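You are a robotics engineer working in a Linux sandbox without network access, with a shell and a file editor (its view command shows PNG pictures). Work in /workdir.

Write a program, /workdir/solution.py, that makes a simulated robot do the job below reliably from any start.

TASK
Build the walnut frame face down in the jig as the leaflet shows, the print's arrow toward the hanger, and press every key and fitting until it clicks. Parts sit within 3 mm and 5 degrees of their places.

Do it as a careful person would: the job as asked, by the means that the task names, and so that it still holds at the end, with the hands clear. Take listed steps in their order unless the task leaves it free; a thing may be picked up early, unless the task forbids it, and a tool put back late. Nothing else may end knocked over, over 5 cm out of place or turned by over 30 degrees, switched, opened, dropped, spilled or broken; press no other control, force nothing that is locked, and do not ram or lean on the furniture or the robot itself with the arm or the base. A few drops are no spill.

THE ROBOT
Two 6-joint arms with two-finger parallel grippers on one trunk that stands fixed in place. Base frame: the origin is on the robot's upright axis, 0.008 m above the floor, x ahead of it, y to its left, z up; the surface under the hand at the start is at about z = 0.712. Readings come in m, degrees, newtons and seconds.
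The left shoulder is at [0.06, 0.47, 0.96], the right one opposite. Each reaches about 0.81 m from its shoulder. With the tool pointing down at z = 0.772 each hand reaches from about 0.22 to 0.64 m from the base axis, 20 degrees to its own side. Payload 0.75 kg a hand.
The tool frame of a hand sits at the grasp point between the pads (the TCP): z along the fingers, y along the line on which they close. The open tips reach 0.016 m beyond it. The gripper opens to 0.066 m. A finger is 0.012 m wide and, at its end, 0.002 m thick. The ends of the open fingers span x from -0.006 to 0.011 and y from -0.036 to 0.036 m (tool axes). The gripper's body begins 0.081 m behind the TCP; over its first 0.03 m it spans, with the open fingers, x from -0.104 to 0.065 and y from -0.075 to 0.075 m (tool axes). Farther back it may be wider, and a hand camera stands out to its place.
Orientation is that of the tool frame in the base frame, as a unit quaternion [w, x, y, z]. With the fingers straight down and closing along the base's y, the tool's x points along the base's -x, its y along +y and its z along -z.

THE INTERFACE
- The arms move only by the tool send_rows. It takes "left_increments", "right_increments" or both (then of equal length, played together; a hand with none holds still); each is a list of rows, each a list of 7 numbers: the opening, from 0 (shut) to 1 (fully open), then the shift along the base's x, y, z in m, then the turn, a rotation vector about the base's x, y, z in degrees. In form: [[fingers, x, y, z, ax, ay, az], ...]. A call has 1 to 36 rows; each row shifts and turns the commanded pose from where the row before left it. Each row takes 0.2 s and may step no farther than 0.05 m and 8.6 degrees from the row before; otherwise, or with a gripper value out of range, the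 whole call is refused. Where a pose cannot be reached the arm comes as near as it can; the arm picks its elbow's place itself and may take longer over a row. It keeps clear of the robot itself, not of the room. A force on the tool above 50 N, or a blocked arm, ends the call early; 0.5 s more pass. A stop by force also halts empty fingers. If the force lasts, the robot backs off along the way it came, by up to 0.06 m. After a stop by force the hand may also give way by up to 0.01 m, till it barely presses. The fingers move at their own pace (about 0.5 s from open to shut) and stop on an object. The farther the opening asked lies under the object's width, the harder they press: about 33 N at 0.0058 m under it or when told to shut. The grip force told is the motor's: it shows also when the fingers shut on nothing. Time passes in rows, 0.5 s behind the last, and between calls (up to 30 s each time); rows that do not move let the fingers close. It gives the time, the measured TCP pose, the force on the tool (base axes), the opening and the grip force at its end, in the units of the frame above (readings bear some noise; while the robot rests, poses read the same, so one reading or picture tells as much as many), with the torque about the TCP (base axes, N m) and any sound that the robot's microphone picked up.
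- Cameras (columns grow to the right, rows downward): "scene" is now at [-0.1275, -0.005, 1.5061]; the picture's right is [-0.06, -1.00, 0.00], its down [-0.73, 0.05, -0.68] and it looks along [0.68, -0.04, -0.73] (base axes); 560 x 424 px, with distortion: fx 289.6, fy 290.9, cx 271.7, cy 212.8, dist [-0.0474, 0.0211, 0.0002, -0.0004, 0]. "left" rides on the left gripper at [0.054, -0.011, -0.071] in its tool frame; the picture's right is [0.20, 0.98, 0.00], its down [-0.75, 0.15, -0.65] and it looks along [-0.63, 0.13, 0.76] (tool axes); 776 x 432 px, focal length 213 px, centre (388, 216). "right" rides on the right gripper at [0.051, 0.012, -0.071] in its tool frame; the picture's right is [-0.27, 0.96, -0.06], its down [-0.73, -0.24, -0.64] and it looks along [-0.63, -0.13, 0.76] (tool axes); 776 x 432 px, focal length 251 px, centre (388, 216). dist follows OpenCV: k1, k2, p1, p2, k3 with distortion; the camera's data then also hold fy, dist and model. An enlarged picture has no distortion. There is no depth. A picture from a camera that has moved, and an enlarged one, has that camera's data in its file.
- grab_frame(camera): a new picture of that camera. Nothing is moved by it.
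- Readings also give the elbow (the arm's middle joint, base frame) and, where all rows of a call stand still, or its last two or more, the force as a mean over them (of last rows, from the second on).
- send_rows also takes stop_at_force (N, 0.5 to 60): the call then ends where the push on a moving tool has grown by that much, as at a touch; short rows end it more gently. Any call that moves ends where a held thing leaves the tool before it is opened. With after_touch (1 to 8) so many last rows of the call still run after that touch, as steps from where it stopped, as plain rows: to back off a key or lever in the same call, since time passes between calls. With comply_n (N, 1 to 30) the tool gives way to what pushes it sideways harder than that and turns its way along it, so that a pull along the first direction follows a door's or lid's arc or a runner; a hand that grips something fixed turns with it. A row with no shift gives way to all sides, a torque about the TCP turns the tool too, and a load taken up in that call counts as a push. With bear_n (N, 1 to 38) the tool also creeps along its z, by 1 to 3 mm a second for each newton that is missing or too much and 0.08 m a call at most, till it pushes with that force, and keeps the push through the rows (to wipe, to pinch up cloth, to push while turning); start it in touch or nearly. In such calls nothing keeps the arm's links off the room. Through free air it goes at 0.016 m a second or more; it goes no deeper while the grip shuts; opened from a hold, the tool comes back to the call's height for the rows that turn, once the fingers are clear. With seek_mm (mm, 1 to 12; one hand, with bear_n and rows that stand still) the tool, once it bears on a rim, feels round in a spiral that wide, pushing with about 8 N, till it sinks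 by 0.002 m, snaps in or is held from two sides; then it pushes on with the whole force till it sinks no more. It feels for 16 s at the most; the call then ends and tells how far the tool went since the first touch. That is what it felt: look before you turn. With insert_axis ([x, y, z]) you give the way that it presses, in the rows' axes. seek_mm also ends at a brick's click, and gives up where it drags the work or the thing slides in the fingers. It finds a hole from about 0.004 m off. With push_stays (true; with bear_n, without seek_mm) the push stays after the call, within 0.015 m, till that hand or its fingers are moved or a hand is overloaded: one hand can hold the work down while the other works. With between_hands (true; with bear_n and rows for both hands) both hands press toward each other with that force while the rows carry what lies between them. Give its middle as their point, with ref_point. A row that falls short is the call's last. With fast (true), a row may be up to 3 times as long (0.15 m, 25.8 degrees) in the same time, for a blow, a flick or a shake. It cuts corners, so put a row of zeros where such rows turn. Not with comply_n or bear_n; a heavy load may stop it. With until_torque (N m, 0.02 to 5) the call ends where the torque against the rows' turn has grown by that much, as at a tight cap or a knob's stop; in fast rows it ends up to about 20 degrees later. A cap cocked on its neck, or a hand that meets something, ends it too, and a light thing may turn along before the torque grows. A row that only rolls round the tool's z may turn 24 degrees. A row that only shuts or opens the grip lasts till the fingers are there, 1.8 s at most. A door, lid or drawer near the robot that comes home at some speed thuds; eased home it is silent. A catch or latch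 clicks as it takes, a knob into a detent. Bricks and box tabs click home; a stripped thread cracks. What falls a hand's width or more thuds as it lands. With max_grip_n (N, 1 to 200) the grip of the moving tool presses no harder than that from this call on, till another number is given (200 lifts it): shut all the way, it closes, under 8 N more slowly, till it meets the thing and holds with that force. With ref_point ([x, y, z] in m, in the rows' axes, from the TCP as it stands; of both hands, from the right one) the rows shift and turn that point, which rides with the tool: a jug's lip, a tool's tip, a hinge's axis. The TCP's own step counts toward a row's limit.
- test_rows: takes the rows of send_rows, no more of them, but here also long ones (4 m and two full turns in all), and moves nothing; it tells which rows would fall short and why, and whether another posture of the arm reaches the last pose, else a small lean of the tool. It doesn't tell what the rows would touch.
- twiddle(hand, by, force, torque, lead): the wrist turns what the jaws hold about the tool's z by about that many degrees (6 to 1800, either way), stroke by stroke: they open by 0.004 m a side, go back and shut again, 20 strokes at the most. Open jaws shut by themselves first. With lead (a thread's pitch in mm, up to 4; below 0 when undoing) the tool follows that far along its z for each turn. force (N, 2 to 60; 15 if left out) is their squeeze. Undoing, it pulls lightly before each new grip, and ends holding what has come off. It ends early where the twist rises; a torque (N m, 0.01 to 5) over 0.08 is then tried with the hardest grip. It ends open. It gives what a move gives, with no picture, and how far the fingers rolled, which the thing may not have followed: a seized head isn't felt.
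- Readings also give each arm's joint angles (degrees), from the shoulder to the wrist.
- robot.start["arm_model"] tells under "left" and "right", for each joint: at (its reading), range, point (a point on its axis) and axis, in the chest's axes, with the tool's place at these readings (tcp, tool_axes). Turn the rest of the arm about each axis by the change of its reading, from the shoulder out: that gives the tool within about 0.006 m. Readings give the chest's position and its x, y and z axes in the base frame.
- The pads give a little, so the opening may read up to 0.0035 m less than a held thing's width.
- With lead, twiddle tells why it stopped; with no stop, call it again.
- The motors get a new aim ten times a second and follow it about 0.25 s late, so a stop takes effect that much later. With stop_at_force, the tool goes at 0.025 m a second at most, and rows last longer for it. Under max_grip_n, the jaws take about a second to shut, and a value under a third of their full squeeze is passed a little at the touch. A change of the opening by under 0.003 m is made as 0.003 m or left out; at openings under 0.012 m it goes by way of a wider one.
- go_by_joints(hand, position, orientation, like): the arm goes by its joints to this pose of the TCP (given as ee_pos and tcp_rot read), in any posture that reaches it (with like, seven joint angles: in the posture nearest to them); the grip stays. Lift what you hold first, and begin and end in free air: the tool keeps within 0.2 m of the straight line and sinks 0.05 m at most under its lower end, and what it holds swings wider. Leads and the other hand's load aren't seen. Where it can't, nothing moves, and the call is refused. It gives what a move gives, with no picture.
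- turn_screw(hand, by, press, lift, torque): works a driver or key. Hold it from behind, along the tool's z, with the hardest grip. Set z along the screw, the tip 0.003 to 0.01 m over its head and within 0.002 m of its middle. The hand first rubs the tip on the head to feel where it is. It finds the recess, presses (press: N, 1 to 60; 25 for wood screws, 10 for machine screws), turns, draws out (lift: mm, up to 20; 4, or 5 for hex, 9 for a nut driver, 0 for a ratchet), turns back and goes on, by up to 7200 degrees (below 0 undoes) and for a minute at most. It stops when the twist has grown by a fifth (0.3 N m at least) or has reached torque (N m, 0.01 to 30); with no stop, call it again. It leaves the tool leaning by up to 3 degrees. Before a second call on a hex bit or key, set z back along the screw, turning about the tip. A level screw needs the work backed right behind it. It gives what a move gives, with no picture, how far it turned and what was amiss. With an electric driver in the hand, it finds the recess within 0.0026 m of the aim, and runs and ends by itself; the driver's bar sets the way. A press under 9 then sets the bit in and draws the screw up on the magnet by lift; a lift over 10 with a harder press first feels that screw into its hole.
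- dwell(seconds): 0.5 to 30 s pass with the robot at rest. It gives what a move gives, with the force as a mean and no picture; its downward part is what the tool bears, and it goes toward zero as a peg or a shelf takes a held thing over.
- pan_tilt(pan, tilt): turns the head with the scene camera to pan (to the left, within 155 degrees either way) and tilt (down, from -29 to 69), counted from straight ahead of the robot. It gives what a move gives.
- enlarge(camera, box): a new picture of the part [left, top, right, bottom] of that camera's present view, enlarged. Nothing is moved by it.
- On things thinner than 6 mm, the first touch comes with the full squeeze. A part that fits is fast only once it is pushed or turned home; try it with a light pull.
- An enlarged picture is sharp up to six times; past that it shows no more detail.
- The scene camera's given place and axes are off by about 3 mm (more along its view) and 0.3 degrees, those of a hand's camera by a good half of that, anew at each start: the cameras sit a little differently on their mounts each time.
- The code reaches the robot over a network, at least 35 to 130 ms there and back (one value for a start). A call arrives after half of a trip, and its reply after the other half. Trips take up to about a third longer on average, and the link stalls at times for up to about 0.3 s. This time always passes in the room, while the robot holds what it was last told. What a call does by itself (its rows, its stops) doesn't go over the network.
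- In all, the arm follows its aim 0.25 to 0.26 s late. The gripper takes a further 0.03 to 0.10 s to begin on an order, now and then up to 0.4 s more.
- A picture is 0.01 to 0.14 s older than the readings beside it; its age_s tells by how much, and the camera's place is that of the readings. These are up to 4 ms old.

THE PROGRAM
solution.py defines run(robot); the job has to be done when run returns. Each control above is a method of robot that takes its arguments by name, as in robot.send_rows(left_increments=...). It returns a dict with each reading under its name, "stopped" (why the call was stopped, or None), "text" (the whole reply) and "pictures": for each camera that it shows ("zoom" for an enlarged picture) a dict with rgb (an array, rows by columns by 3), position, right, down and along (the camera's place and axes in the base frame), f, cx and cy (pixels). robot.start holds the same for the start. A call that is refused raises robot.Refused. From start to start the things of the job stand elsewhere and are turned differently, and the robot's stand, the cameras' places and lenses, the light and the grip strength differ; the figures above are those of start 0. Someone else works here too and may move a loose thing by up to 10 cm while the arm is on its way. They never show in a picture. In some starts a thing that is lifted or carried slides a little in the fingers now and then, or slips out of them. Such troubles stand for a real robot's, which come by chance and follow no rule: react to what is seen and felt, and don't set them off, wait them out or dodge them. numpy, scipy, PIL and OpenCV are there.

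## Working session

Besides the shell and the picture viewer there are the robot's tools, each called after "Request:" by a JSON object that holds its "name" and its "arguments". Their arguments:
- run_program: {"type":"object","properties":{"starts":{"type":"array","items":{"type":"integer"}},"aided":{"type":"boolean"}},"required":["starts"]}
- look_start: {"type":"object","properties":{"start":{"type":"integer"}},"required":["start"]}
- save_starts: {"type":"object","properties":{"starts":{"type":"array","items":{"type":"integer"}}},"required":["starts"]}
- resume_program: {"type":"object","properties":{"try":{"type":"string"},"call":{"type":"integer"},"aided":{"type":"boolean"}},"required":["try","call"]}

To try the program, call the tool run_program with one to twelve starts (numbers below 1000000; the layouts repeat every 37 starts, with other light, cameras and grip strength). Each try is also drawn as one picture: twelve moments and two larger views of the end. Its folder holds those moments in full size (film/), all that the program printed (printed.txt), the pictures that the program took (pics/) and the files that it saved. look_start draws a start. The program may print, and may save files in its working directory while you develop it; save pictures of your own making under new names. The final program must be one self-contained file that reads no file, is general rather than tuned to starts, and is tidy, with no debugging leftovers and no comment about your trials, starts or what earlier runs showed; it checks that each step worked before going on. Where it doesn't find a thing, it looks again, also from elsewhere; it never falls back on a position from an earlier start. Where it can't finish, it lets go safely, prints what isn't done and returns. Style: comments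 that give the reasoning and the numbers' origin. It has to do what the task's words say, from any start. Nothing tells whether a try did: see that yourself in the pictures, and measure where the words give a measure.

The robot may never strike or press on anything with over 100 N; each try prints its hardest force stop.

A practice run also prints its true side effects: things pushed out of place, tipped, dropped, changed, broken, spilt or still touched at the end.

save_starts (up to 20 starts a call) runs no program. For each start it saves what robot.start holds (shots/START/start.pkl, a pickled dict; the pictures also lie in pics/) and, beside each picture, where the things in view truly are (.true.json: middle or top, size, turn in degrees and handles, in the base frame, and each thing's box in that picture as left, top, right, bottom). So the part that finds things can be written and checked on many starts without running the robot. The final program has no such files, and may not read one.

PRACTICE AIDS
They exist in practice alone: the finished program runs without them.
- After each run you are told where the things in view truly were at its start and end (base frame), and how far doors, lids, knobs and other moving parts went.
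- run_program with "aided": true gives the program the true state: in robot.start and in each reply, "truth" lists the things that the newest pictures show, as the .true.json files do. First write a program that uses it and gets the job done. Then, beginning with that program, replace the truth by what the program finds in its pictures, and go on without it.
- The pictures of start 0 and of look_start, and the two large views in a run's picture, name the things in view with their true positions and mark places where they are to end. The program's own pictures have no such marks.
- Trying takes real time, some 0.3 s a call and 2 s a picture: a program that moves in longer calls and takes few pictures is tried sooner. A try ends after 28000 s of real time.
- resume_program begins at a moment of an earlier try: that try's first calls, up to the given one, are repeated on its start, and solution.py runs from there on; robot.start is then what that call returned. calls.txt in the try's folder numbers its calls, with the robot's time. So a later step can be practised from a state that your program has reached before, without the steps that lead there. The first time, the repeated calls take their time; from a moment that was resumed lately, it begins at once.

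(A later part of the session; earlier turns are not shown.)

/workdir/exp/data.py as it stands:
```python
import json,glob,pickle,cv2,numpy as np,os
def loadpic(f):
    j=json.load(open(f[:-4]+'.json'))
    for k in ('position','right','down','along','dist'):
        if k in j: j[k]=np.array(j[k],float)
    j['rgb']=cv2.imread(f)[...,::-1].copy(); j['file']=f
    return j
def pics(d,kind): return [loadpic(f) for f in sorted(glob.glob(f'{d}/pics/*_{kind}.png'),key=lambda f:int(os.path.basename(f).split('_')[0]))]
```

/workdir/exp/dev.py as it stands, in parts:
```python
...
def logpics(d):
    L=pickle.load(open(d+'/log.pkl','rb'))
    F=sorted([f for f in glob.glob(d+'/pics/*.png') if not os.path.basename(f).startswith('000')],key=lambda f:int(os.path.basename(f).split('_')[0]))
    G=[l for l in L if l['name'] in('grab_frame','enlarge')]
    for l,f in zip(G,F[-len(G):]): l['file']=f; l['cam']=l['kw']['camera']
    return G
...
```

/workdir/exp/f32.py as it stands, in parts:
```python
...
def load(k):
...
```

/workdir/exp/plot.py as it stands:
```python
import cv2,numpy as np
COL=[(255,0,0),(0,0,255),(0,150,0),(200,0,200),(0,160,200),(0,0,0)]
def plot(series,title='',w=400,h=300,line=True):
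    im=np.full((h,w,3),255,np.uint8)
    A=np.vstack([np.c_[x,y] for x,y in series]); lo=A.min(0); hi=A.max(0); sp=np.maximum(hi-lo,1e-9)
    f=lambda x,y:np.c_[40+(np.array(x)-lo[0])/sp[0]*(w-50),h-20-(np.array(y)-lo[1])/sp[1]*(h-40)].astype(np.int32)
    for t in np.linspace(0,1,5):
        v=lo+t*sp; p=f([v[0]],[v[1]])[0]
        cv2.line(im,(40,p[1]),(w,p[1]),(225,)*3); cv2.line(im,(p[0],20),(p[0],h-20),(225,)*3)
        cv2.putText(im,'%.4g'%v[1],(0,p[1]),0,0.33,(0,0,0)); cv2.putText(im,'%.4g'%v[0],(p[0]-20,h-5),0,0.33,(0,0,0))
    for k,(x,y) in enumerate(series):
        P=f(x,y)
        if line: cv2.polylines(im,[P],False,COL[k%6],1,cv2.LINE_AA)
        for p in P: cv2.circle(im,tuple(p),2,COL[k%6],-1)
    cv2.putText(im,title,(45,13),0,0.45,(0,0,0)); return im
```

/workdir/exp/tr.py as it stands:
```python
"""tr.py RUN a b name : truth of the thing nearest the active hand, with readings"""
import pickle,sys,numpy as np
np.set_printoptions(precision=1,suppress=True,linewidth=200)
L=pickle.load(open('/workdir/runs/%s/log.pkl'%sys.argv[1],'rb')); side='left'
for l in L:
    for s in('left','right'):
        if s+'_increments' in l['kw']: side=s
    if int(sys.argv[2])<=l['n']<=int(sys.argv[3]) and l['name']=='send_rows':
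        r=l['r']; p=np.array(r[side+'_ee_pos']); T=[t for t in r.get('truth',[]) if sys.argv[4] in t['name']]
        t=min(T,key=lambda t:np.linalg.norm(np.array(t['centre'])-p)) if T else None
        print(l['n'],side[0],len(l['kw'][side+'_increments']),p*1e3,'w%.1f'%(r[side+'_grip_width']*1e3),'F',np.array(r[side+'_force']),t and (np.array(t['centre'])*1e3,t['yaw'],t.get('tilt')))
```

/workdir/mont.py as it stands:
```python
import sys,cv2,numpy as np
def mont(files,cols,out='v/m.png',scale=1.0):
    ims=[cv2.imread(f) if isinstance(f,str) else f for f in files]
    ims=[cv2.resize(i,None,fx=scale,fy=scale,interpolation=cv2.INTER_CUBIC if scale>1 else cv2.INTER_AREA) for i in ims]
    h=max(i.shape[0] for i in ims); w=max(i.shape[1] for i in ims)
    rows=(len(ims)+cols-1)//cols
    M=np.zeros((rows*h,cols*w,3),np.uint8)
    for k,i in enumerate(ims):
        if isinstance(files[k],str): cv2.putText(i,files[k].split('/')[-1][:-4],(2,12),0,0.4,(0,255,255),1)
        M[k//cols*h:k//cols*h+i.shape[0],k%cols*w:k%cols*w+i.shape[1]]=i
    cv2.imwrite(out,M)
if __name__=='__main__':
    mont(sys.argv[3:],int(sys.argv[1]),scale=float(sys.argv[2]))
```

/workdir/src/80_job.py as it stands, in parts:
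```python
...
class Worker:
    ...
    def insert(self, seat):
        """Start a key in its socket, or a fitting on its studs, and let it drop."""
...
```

```bash
cd /workdir; cat > /tmp/m.py <<'EOF'
import sys,glob,cv2,numpy as np
sys.path.insert(0,'/workdir/exp')
from dev import logpics,loadpic
ims=[]
for a in sys.argv[3:]:
    r,n=a.split(':'); G=logpics('/workdir/runs/'+r); l=next(l for l in G if l['n']>=int(n)); im=loadpic(l['file'])['rgb'][...,::-1]
    im=(255*(im/255.)**0.65).astype(np.uint8); im=cv2.resize(im,(int(776*float(sys.argv[2])),int(432*float(sys.argv[2]))),interpolation=cv2.INTER_AREA); cv2.putText(im,'%s %d'%(r[9:],l['n']),(3,20),0,0.6,(0,255,255),2); ims.append(im)
c=int(sys.argv[1]); ims+=[ims[0]*0]*(-len(ims)%c)
cv2.imwrite('/workdir/v/m.png',np.vstack([np.hstack(ims[i:i+c]) for i in range(0,len(ims),c)]))
EOF
cp /tmp/m.py exp/raw.py; ls runs/038_start87 | grep -E "^s0(2[3-9]|3[0-3])" | tr '\n' ' '; ls runs/038_start133 | grep -E "^s0(2[7-9]|30)" | tr '\n' ' ';  ls runs/038_start132 | grep -E "^s0(2[2-4])" | tr '\n' ' '; python3 exp/raw.py 2 0.9 038_start99:332 038_start99:374 038_start99:174 038_start133:279 038_start133:290 038_start133:302
```

```text
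s0234_036.jpg s0234_037.jpg s0245_038.jpg s0255_039.jpg s0280_040.jpg s0302_041.jpg s0309_042.jpg s0309_043.jpg s0320_044.jpg s0330_045.jpg s0338_046.jpg s0338_047.jpg s0279_047.jpg s0290_048.jpg s0302_049.jpg s0309_050.jpg s0309_051.jpg s0221_028.jpg s0221_029.jpg s0233_030.jpg s0243_031.jpg 
```

View /workdir/v/m.png

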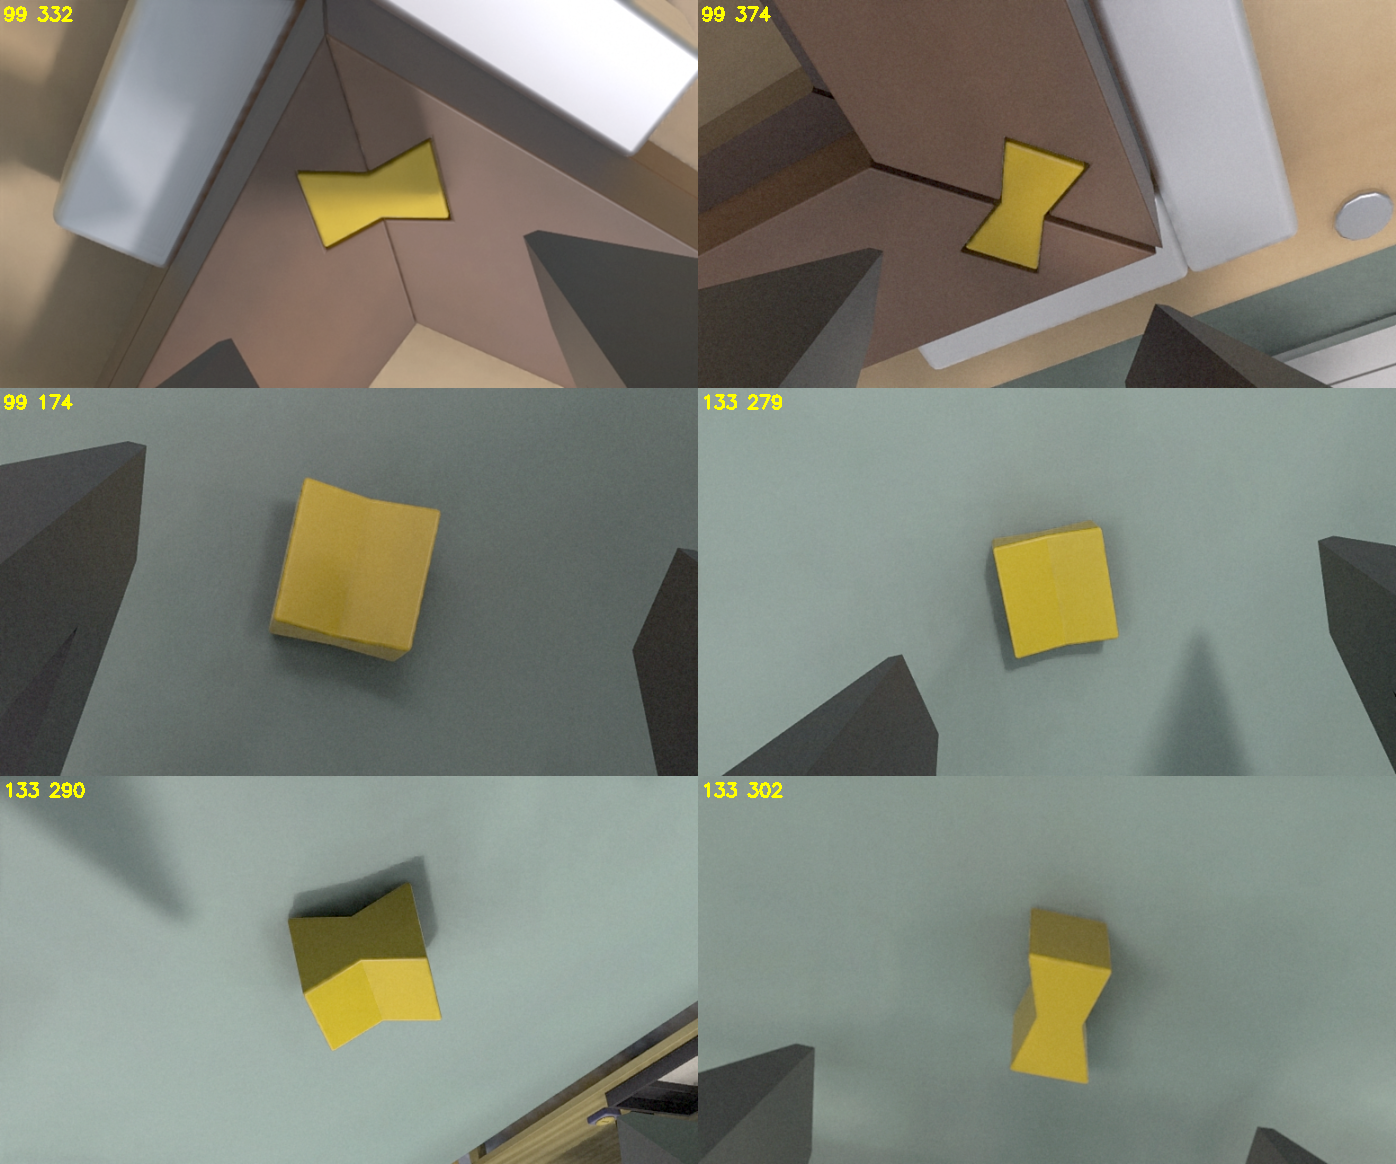

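```bash
cd /workdir; grep -B9 -A2 "stopped in row 2" runs/038_start133/out.txt | head -14 | cut -c1-200; echo; grep -B7 -A12 "did not rise" runs/038_start75/out.txt | grep -v " look " | cut -c1-130; python3 exp/tr.py 038_start75 660 668 "studded" | cut -c1-130; head -12 runs/038_start131/out.txt | cut -c1-150; python3 - <<'EOF'
import pickle
L=pickle.load(open('/workdir/runs/038_start87/log.pkl','rb'))
for l in L:
    if l['n']==38: print([x for x in l['r']['text'].splitlines() if not x.startswith(('left','chest','head'))])
EOF
```

```text
[478 1031s] STEP 10 pressing the keys
[481 1035s]  look l [-0.2  0.1  0.1  0.1  0.4 -0.1] jig 0.81/266 | key 0.81/77 [-0.6 -0.3  2. ] | short 0.65/158 [ 0.2 -0.1 -0.1] | long 0.73/142 [-0.8 -1.   0.3]
[481 1035s]   tries [0.81] 0.96 key
[481 1035s]   AT [ 0.16 -0.18  0.74] 0.8556274240888234
[483 1036s]  lower 1 [-0.4 -0.5 -0.8 -0.1  0.1  0. ] [ 1.7 -0.7  2.4]
[484 1037s]   PRESS 3 [-0.21  0.04 -0.52  0.07  0.14  0.06] [-0.9  1.4 12. ]
[485 1039s]   PRESS 10 [-0.56  0.11 -0.3   0.16  0.36  0.09] [-3.6  4.8 29.5]
[486 1041s]   PRESS 17 [-0.65  0.07 -0.25  0.5   0.58  0.22] [-4.6  2.2 32.8]
[487 1043s]   PRESS 23 [-1.03 -0.05 -0.35  0.42  0.74  0.46] [-3.8  2.8 41.4]
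[488 1045s]   >> stopped in row 2 (left hand): the force on the tool passed its limit at 77 N (the readings are from after the stop); the commanded pose is now the measured one None
[488 1045s] TROUBLE the left arm was stopped: stopped in row 2 (left hand): the force on the tool passed its limit at 77 N (the readings are from after the stop); the commanded pose is now the measure
[502 1063s]  look l [-0.1  0.  -0.4  0.   0.1  0.1] jig 0.85/306 | key 0.89/55 [ 0.2 -0.4 -0. ] | short 0.92/108 [ 0.2 -0.1  0.1] | long 0.73/225 [0.6 0.1 0.1]
[502 1063s]   tries [0.89] 0.99 key

[647 1321s]   pinch 1.9 33.1
[654 1344s]   watch (np.float64(0.9130434782608695), 161) [ 1.62 -0.31 -0.07 -0.05  0.32  0.23]
[657 1347s]  lower 3 [-0.7 -1.7  0.4 -0.4  0.1 -0.4] [-2.5  6.8  1.6]
[658 1353s]   edge [-0.79  1.86  0.75 -0.12  0.14  0.34] [ 3.9 -9.2 -1.6]
[659 1353s]   watch (np.float64(0.8154761904761905), 168) [ 1.01  1.02  0.44 -1.12  0.08 -0.09]
[661 1363s]   down [ 0.08 -0.14 -2.15 -0.05  0.28  0.15] [-7.  11.4  3.9] 149.70819862273933
[666 1376s] TROUBLE the fingertips did not rise over the near moulding
[677 1389s] state saved 677
[677 1389s] STEP 19 bedding the backing
[681 1406s]   feel -48 -40 [-0.3  -0.39 -3.35  0.51  0.13  0.1 ] [-4.3 -3.7  9.7]
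[687 1425s]   feel 46 62 [ 0.56  0.55 -1.61 -0.55 -0.2  -0.33] [-4.8  4.6  7.1]
[693 1443s]   feel -10 0 [ 0.84  1.49 -1.36  0.48  0.1  -0.24] [-1.4 -0.9 15.4]
[698 1466s]   feel -48 -40 [ 0.87 -0.19  0.07  0.35 -0.1  -0.27] [-7.3 -5.5  5.6]
[704 1483s]   feel 46 62 [-1.25  1.55 -0.91  0.01  0.18  0.18] [ 3.7 -2.4  8.4]
660 l 3 [448.2 -16.5 823.6] w65.7 F [ 2.7 -6.1 -2.9] (array([497., -36., 778.]), -86.0, 13)
661 l 8 [459.6 -15.5 796.2] w65.5 F [-7.  11.4  3.9] (array([496., -35., 770.]), -87.0, 5)
663 l 17 [416.9 -17.7 799.7] w65.5 F [  5.3 -10.   -3. ] (array([497., -35., 770.]), -87.0, 5)
664 l 3 [416.8 -16.9 799.6] w0.0 F [ 3.5 -4.  -2.6] (array([497., -35., 770.]), -87.0, 5)
665 l 3 [391.6 -22.3 797.4] w0.0 F [ 6.2 -9.5 -2.7] (array([497., -35., 770.]), -87.0, 5)
666 l 11 [405.9 -17.1 778.8] w0.0 F [ 1.1 -1.9 -3.3] (array([497., -35., 770.]), -87.0, 5)
667 l 4 [404.3 -14.7 802. ] w0.0 F [ 1.1 -1.8 -3.2] (array([497., -35., 770.]), -87.0, 5)
668 l 3 [402.2 -12.4 817.5] w0.0 F [ 0.   0.9 -4. ] (array([497., -35., 770.]), -87.0, 5)
[12 15s] TROUBLE the rack with its four sheets was not seen
[22 26s] TROUBLE the rack with its four sheets was not seen
[32 35s] TROUBLE the rack with its four sheets was not seen
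[42 46s] TROUBLE the rack with its four sheets was not seen
[52 56s] TROUBLE the rack with its four sheets was not seen
[62 63s] TROUBLE the rack with its four sheets was not seen
[72 71s] TROUBLE the rack with its four sheets was not seen
[82 78s] TROUBLE the rack with its four sheets was not seen
[82 78s] File "solution.py", line 2280, in attempt File "solution.py", line 1593, in prepare File "solution.py", line 1243, in survey File "solution.p
['time_s: 88.1', 'right_ee_pos: [0.4068, -0.0031, 0.951]', 'right_tcp_rot: [0.004, -0.338, 0.941, 0.024]', 'right_force: [1.8, 2.2, 0.5]', 'right_ft_torque: [-0.14, 0.08, 0.0]', 'right_grip_width: 0.0249', 'right_finger_force: 0.0', 'right_joint angles: [52.7, 58.7, 0.0, 14.7, 2.1, 104.7, 13.7]', 'right_elbow: [0.234, -0.2411, 1.0651]', 'right hand out of reach, approached as far as the arm can: row 1 (row 1: the arm is stretched; short by 0.022 m and 7.0 degrees)', "right joints allow a turn about the tool's z of: [160.0, -180.0]"]
```

```bash
cd /workdir && wc -l src/*.py && ls runs | tail -15
```

```text
   163 src/10_geometry.py
   159 src/20_shapes.py
   304 src/30_vision.py
    62 src/40_kinematics.py
   325 src/50_arm.py
   273 src/60_bench.py
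   106 src/70_calibration.py
   168 src/75_grasps.py
   835 src/80_job.py
    13 src/90_run.py
  2408 total
036_start76
036_start82
037_start51
038_start111
038_start129
038_start130
038_start131
038_start132
038_start133
038_start63
038_start75
038_start87
038_start89
038_start97
038_start99
```

```bash
cd /workdir && cat src/60_bench.py
```

```text
# ---------------------------------------------------------------------------------------------
# The bench: what is known of it, and how things are found on it.
# ---------------------------------------------------------------------------------------------

LOOSE = {"long": 2, "short": 2, "hanger": 1, "key": 4, "button": 4, "buffer": 2}
SHEETS = ["pane", "mount", "print", "backing"]      # in the order of the leaflet's steps 4 to 7
ROUND = ("button", "buffer")
# How each material differs from the table's top, which cancels a camera's gain and colour cast:
# the ranges of log brightness, red - green and yellow - blue.
RANGES = {"table": ((-0.75, 0.3), (-0.06, 0.06), (-0.09, 0.09)),
          "ply": ((-0.15, 0.8), (0.15, 0.48), (0.2, 0.58)),
          "walnut": ((-0.85, 0.1), (0.22, 0.68), (0.08, 0.55)),
          "brass": ((-1.2, 1.0), (0.03, 0.65), (0.52, 2.5)),
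          "black": ((-2.5, -0.3), (-0.02, 0.24), (-0.2, 0.12)),
          "white": ((0.15, 1.3), (-0.02, 0.24), (-0.2, 0.12))}
# For each kind: its material, and the height (mm) and outline by which it is sought from above.
STAMPS = {"jig": ("ply", DIM["plate_z"], box((-120, 120), (-145, 145), (0,))[[0, 1, 3, 2], :2]),
          "leaflet": ("white", 0, [(0, -210), (12, -210), (12, 210), (0, 210)]),
          "long": ("walnut", 24, [(-114, 0), (114, 0), (90, 24), (-90, 24)]),
          "short": ("walnut", 24, [(-89, 0), (89, 0), (65, 24), (-65, 24)]),
          "hanger": ("brass", 9, [(-22, -6), (22, -6), (22, 6), (-22, 6)]),
          "key": ("brass", 7, lathe([(8, 0)])[:, :2]),
          "button": ("black", 6, lathe([(13, 0)])[:, :2]),
          "buffer": ("white", 12, lathe([(7, 0)])[:, :2])}
ENOUGH = 0.72       # the match that a part must reach; a corner of some larger thing can get two thirds
# The other faces that a part can fall on, as turns in degrees.
FACES = {"key": ((90, 0, 0), (0, 90, 0)), "button": ((90, 0, 0),), "buffer": ((90, 0, 0), (180, 0, 0)),
         "hanger": ((90, 0, 0), (-90, 0, 0), (180, 0, 0)), "long": (), "short": ()}
UPRIGHT = (0, 0, 0)


def resting(shape, face):
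    """The pose in which a shape lies on this face, with its middle over the origin."""
    T = turn(np.radians(face))
    return shift(-np.r_[apply(T, shape.centre)[:2], apply(T, shape.corners)[:, 2].min()]) @ T


def like(looks, material, table):
    low, high = np.array(RANGES[material]).T
    step = (looks - table) / (0.36, 1, 1)
    return ((step > low) & (step < high)).all(-1)


class Chart:
    """A view redrawn from straight above, true for things at one height."""

    def __init__(self, view, middle, half, z, cell=1.5 * MM):
        self.cell = cell
        x, y = np.meshgrid(*[np.arange(m - h, m + h, cell) for m, h in zip(middle, half)])
        self.points = np.dstack([x, y, np.full_like(x, z)])
        uv = np.clip(view.project(self.points), -1, 9999)
        self.seen = view.inside(uv)
        self.looks = opponent(cv2.blur(view.sample(uv), (3, 3)))

    def like(self, material, table):
        return (like(self.looks, material, table) & self.seen).astype(np.float32)

    def matches(self, likeness, outline, yaws, count):
        """Where the outline is filled and a band around it is not: (score, x, y, yaw), best first."""
        r = int(norm(outline).max() / self.cell) + 6
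        best, turned = np.full(likeness.shape, -1.0), np.zeros(likeness.shape)
        for yaw in yaws:
            inside = np.zeros((2 * r + 1, 2 * r + 1), np.float32)
            corners = outline @ rot(EZ * yaw)[:2, :2].T / self.cell + r
            cv2.fillPoly(inside, [np.round(corners * 16).astype(np.int32)], 1, shift=4)
            band = cv2.dilate(inside, np.ones((9, 9))) - cv2.dilate(inside, np.ones((3, 3)))
            score = cv2.filter2D(likeness, -1, inside / inside.sum() - 0.6 * band / band.sum(), borderType=cv2.BORDER_CONSTANT)
            turned[score > best] = yaw
            best = np.maximum(best, score)
        out = []
        while len(out) < count and best.max() > 0.25:
            at = np.unravel_index(best.argmax(), best.shape)
            out.append((best[at], *self.points[at][:2], turned[at]))
            cv2.circle(best, (int(at[1]), int(at[0])), int(0.013 / self.cell), -1, -1)
        return out


class Bench:
    def __init__(self):
        self.scale, self.table = 1.0, 0.72      # both only a first guess, until the arms have measured them
        self.bodies = []
        self.jig = self.rack = None
        self.snags = []     # where a hand stood, or was bound for, when something went wrong
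        # The robot's own deck, with the margin that test_rows shows the arms to keep from it.
        self.deck = Body("deck", Shape([Solid(box((0, 0.179), (-0.65, 0.65), (0.79, 0.85)), "unknown")], 0.01), np.eye(4))

    def make(self, kind, T):
        return Body(kind, make_shape(kind, self.scale), T)

    def of(self, *kinds):
        return [b for b in self.bodies if b.kind in kinds]

    def mm(self, *values):
        """Kit millimetres in metres."""
        return np.array(values, float).squeeze() * self.scale * MM

    def room(self, movers, skip=()):
        """The least room between these bodies and the bench or anything on it."""
        gaps = [apply(m.T, m.shape.corners)[:, 2].min() - self.table for m in movers]
        return min(gaps + [m.gap(b) for m in movers for b in self.bodies + [self.deck] if b not in skip])

    def snagged(self, T):
        """A cost for a tool's pose that is like one that has failed, so that the next try comes from another side."""
        return sum(5 * math.exp(-norm(difference(T, P)[3:]) / (25 * DEG)) for P in self.snags if math.dist(T[:3, 3], P[:3, 3]) < 0.035)

    def on_table(self, points, margin=-0.005):
        """The table's near and right edges are 0.235 and 0.47 m from the jig's middle; the kit ends 0.52 m to its left."""
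        local = apply(inv(self.jig.T), points)[..., :2]
        return ((local - margin > (-0.235, -0.47)) & (local < (0.33, 0.55))).all(-1)

    def rescale(self, factor):
        """Make everything larger about the jig's middle."""
        origin = self.jig.T[:3, 3].copy()
        self.scale *= factor
        self.table = origin[2] + factor * (self.table - origin[2])
        for body in self.of("jig", "rack", *LOOSE, *SHEETS):
            body.T = shift((factor - 1) * (body.T[:3, 3] - origin)) @ body.T
            body.shape = make_shape(body.kind, self.scale)

    def table_look(self, view, others=()):
        """The colour of the bare table in this view."""
        chart = Chart(view, (0.47, 0), (0.22, 0.45), self.table, 0.01)
        bare = chart.seen.ravel() & (view.cast(self.bodies + list(others), view.project(chart.points.reshape(-1, 3)))[1] == TABLE)
        return np.median(chart.looks.reshape(-1, 3)[bare if bare.sum() > 10 else slice(None)], 0)

    def settle(self, view, body, reach, others, yaws, free, crowded=True):
        """Fit a body that lies within reach of its pose, trying these further yaws. Returns the match: a third of it
        for the edges that show, and two thirds for how the body stands out."""
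        bodies = [b for b in self.bodies if b is not body] + [body, *others]
        middle, T0, tries = body.middle, body.T, []
        pixels = view.f / norm(middle - view.camera[:3, 3])
        for yaw in yaws:
            body.T = shift(middle) @ turn(EZ * yaw * DEG) @ shift(-middle) @ T0
            moves = [slide(view, [Edges(view, body, bodies if crowded or others else [body])], reach * pixels, max(1, round(pixels * 0.7 * MM)))]
            if len(yaws) == 1:
                moves.append(standout(view, body, bodies, reach))
            tries += [(score, shift(view.on_plane(view.project(middle) + move, middle[2]) - middle) @ body.T) for move, score in moves]
        results = []
        for _, body.T in sorted(tries, key=lambda t: -t[0])[:3]:
            share, count = fit([view], bodies, [body], [([body], free)], (max(5, pixels * 3 * MM), max(3, pixels * 1.2 * MM), 3))[body]
            results.append(((share * count / (count + 3) + 2 * standout(view, body, bodies)[1]) / 3, body.T))
        match, body.T = max(results, key=lambda r: r[0])
        return match

    def overlaps(self, body):
        points = apply(body.T, np.r_[body.shape.points, [s.centre for s in body.shape.solids]])
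        return any(b.distance(points).min() < -2.5 * MM or norm(b.middle - body.middle) < 9 * MM for b in self.bodies)

    def shows(self, view, body, others):
        """Whether the body lies on the table, mostly in sight, and has its material's colour where nothing known has it."""
        points, material = apply(body.T, body.shape.centre + 0.75 * (body.shape.probes - body.shape.centre)), STAMPS[body.kind][0]
        uv = view.project(points)
        depth, known, _ = view.cast([b for b in self.bodies if b.kind != "pane"] + list(others), uv)
        seen = view.inside(uv) & (depth > view.cast([body], uv)[0])
        alike = like(opponent(view.sample(uv[None]))[0], material, self.table_look(view, others)) & (known != MATERIALS.index(material))
        return self.on_table(points).all() and seen.mean() > 0.45 and alike[seen].mean() > 0.3

    def floor(self, x, y):
        """The height that a fallen thing would lie at here: the highest top of a larger thing within 4 mm."""
        column = np.c_[np.tile((x, y), (110, 1)), self.table + np.arange(110) * 0.5 * MM]
        solid = np.min([b.distance(column) for b in self.of("jig", "rack", "long", "short", *SHEETS)], 0) < 4.25 * MM
        return (column[solid, 2] - 4 * MM).max(initial=self.table)

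    def stamped(self, view, kind, level, others):
        """Where the kind's colour fills its outline, if it lies at this level: poses under its middle."""
        material, height, outline = STAMPS[kind]
        middle, half = (view.T[:2, 3], (0.35, 0.35)) if view.hand else (apply(self.jig.T, (0.05, 0.04, 0))[:2], (0.36, 0.56))
        chart, centre = Chart(view, middle, half, level + self.mm(height)), make_shape(kind, self.scale).centre
        likeness = chart.like(material, self.table_look(view, others)) * self.on_table(chart.points)
        yaws = {"long": range(0, 360, 4), "short": range(0, 360, 4), "hanger": range(0, 180, 10)}.get(kind, (0,))
        for _, x, y, yaw in chart.matches(likeness, self.mm(*outline), np.radians(yaws), 60):
            point = apply(flat(x, y, level, yaw), centre)
            known = view.cast([b for b in self.bodies if b.kind != "pane"] + list(others), view.project([point]))[0][0]
            if known > apply(inv(view.camera), point)[2]:
                yield flat(*point[:2], level, yaw)

    def seek(self, view, kind, count, others=(), fallen=False):
        """Add up to count parts of a kind that show in the view and are not known yet; returns them.
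        One that has fallen may lie on any face, and on top of other things."""
        spots, faces, free, scored = self.stamped(view, kind, self.table, others), [UPRIGHT], spread(4, 0.3, 0, 8), []
        shape = make_shape(kind, self.scale)
        if fallen:
            spots = [T for level in np.arange(5) * 0.01 for T in self.stamped(view, kind, self.table + level, others)]
            spots = [shift(rise * EZ) @ T for T in spots for rise in [self.floor(*T[:2, 3]) - T[2, 3]] if abs(rise) < 6 * MM]
            faces, free = [UPRIGHT, *FACES[kind]], spread(4, 0.04 * shape.radius / MM, 4, 8)
        for T, face in itertools.product(spots, faces):
            if not any(score > 0.9 and b.distance([T[:3, 3]])[0] < 3 * MM for score, b in scored):
                step = 180 if kind in ("long", "short", "hanger") else 360 if kind in ROUND and face[0] != 90 else 15
                body = self.make(kind, T @ resting(shape, face))
                match = self.settle(view, body, 7 * MM, others, range(0, 180 if kind == "key" else 360, step), free, fallen)
                # One picture hardly tells a part's height, and most parts lie on the bare table.
                scored.append((match - 0.05 * (T[2, 3] > self.table + 3 * MM), body))
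        found = []
        for score, body in sorted(scored, key=lambda s: -s[0]):
            # A short moulding fills 78 % of a long one's outline.
            if score > (0.8 if kind == "long" else ENOUGH) and len(found) < count and not self.overlaps(body) and self.shows(view, body, others):
                self.bodies.append(body)
                found.append(body)
        return found

    def survey(self, view):
        """Find the jig, the leaflet, the rack with its sheets, and the loose parts in the scene's picture."""
        self.scale, self.bodies = 1.0, []
        table = self.table_look(view)

        def stamp(kind, middle, half, yaws, sizes, bare=0):
            material, height, outline = STAMPS[kind]
            chart = Chart(view, middle, half, self.table + height * MM, 3 * MM)
            likeness = chart.like(material, table) - bare * chart.like("table", table)
            found = sum((chart.matches(likeness, np.array(outline) * size * MM, np.radians(yaws), 1) for size in sizes), [])
            if not found:
                raise Trouble(f"the {kind} was not seen")
            return [flat(x, y, self.table + height * MM, yaw) for _, x, y, yaw in found]

        jigs = [self.make("jig", T) for T in stamp("jig", (0.5, 0), (0.3, 0.4), range(-30, 31, 3), (0.88, 0.94, 1, 1.06, 1.12))]
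        shares = [fit([view], [jig], [jig], [([jig], spread(30, 50, 0, 3))], (30, 20, 12, 6, 3))[jig][0] for jig in jigs]
        if max(shares) < 0.6:
            raise Trouble("the jig's edges were not seen")
        self.jig = jigs[np.argmax(shares)]
        # One picture can't tell a larger jig from a nearer one: set it on the table and scale it.
        eye, seen = view.camera[:3, 3], self.jig.T[:3, 3]
        self.scale = (eye[2] - self.table) / (eye[2] - seen[2] + DIM["plate_z"] * MM)
        self.jig = self.make("jig", pose(self.jig.T[:3, :3], eye + (seen - eye) * self.scale))
        # The leaflet is an A3 board that leans back by 30 degrees; its foot is a white strip behind bare table.
        wedge = np.r_[box((0, 0.15), (-0.21, 0.21), (0,)), box((0.15,), (-0.21, 0.21), (0.26,))]
        leaflet = stamp("leaflet", apply(self.jig.T, 0.2 * EX), (0.12, 0.35), range(-21, 22), (1,), 2)[0]
        self.bodies = [self.jig, Body("leaflet", Shape([Solid(wedge, "white")], 0.01), leaflet)]
        self.find_rack(view, table)
        # The next station's label dispenser is built onto the same bench as the jig. This block, 6 mm oversize and
        # with 0.03 m in front for the label, only serves to keep the hands off it.
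        block = box((-0.076, 0.069), (0.523, 0.655), (-0.02, 0.063))
        self.bodies.append(Body("dispenser", Shape([Solid(block, "unknown")], 0.01), self.jig.T))
        for kind, count in LOOSE.items():
            self.seek(view, kind, count)

    def sheet_in_slot(self, kind, aside=0.0, lean=3.2 * DEG):
        """A sheet on its long edge, leaning back against its rail; the backing's studs face the robot."""
        toward = -1 if kind == "backing" else 1
        foot = self.mm((SHEETS.index(kind) - 1.5) * DIM["slot"] - 0.5, 0, DIM["rack_z"]) + aside * EY
        upright = pose(np.c_[EZ, -toward * EY, toward * EX], self.mm(-1.5 * toward, 0, DIM["sheet_x"]))
        return self.make(kind, self.rack.T @ pose(rot(EY * lean), foot) @ upright)

    def hanging(self, kind, aside):
        """Places, with their costs, by which a sheet in the rack is gripped. Where the arm is too short to come
        down upright, it leans, and the sheet hinges between the fingertips."""
        upright, hinge = self.sheet_in_slot(kind, aside, 0).T, shift(self.mm(DIM["sheet_x"] - BITE, 0, DIM["sheet_z"] / 2))
        axis = upright[:3, :3].T @ self.rack.T[:3, 1]
        return [(lean / 2.5, upright @ hinge @ turn(-axis * lean * DEG) @ inv(hinge)) for lean in range(0, 25, 3)]

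    def find_rack(self, view, table):
        """The rack is found by its front rail, which stands clear, and then fitted together with its sheets."""
        chart = Chart(view, (0.5, 0), (0.3, 0.55), self.table + self.mm(12), 3 * MM)
        likeness = chart.like("ply", table) * (self.jig.distance(chart.points.reshape(-1, 3)) > 0.015).reshape(chart.seen.shape)
        tries = []
        for _, x, y, yaw in chart.matches(likeness, self.mm((-8, -75), (8, -75), (8, 75), (-8, 75)), [yaw_of(self.jig.T)], 6):
            self.rack = self.make("rack", flat(x, y, self.table, yaw) @ shift(self.mm(66, 0, 0)))
            group = [self.rack] + [self.sheet_in_slot(kind) for kind in SHEETS]
            move, middle = slide(view, [Edges(view, b, group) for b in group], 30)[0], self.rack.middle
            for body in group:
                body.T = shift(view.on_plane(view.project(middle) + move, middle[2]) - middle) @ body.T
            match = fit([view], self.bodies + group, group, [(group, spread(5, 0.5, 0, 1))], (10, 4, 3))
            tries.append((np.mean([share for share, _ in match.values()]), group))
        match, group = max(tries, key=lambda t: t[0], default=(0, None))
        if match < 0.5:
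            raise Trouble("the rack with its four sheets was not seen")
        self.rack = group[0]
        self.bodies += group

    def sides(self):
        """Where the mouldings belong, going round: far, left, near, right."""
        return [self.jig.T @ turn(EZ * k * 90 * DEG) @ flat(self.mm(DIM["long" if k % 2 else "short"] / 2), 0, 0, 90 * DEG) for k in range(4)]
```

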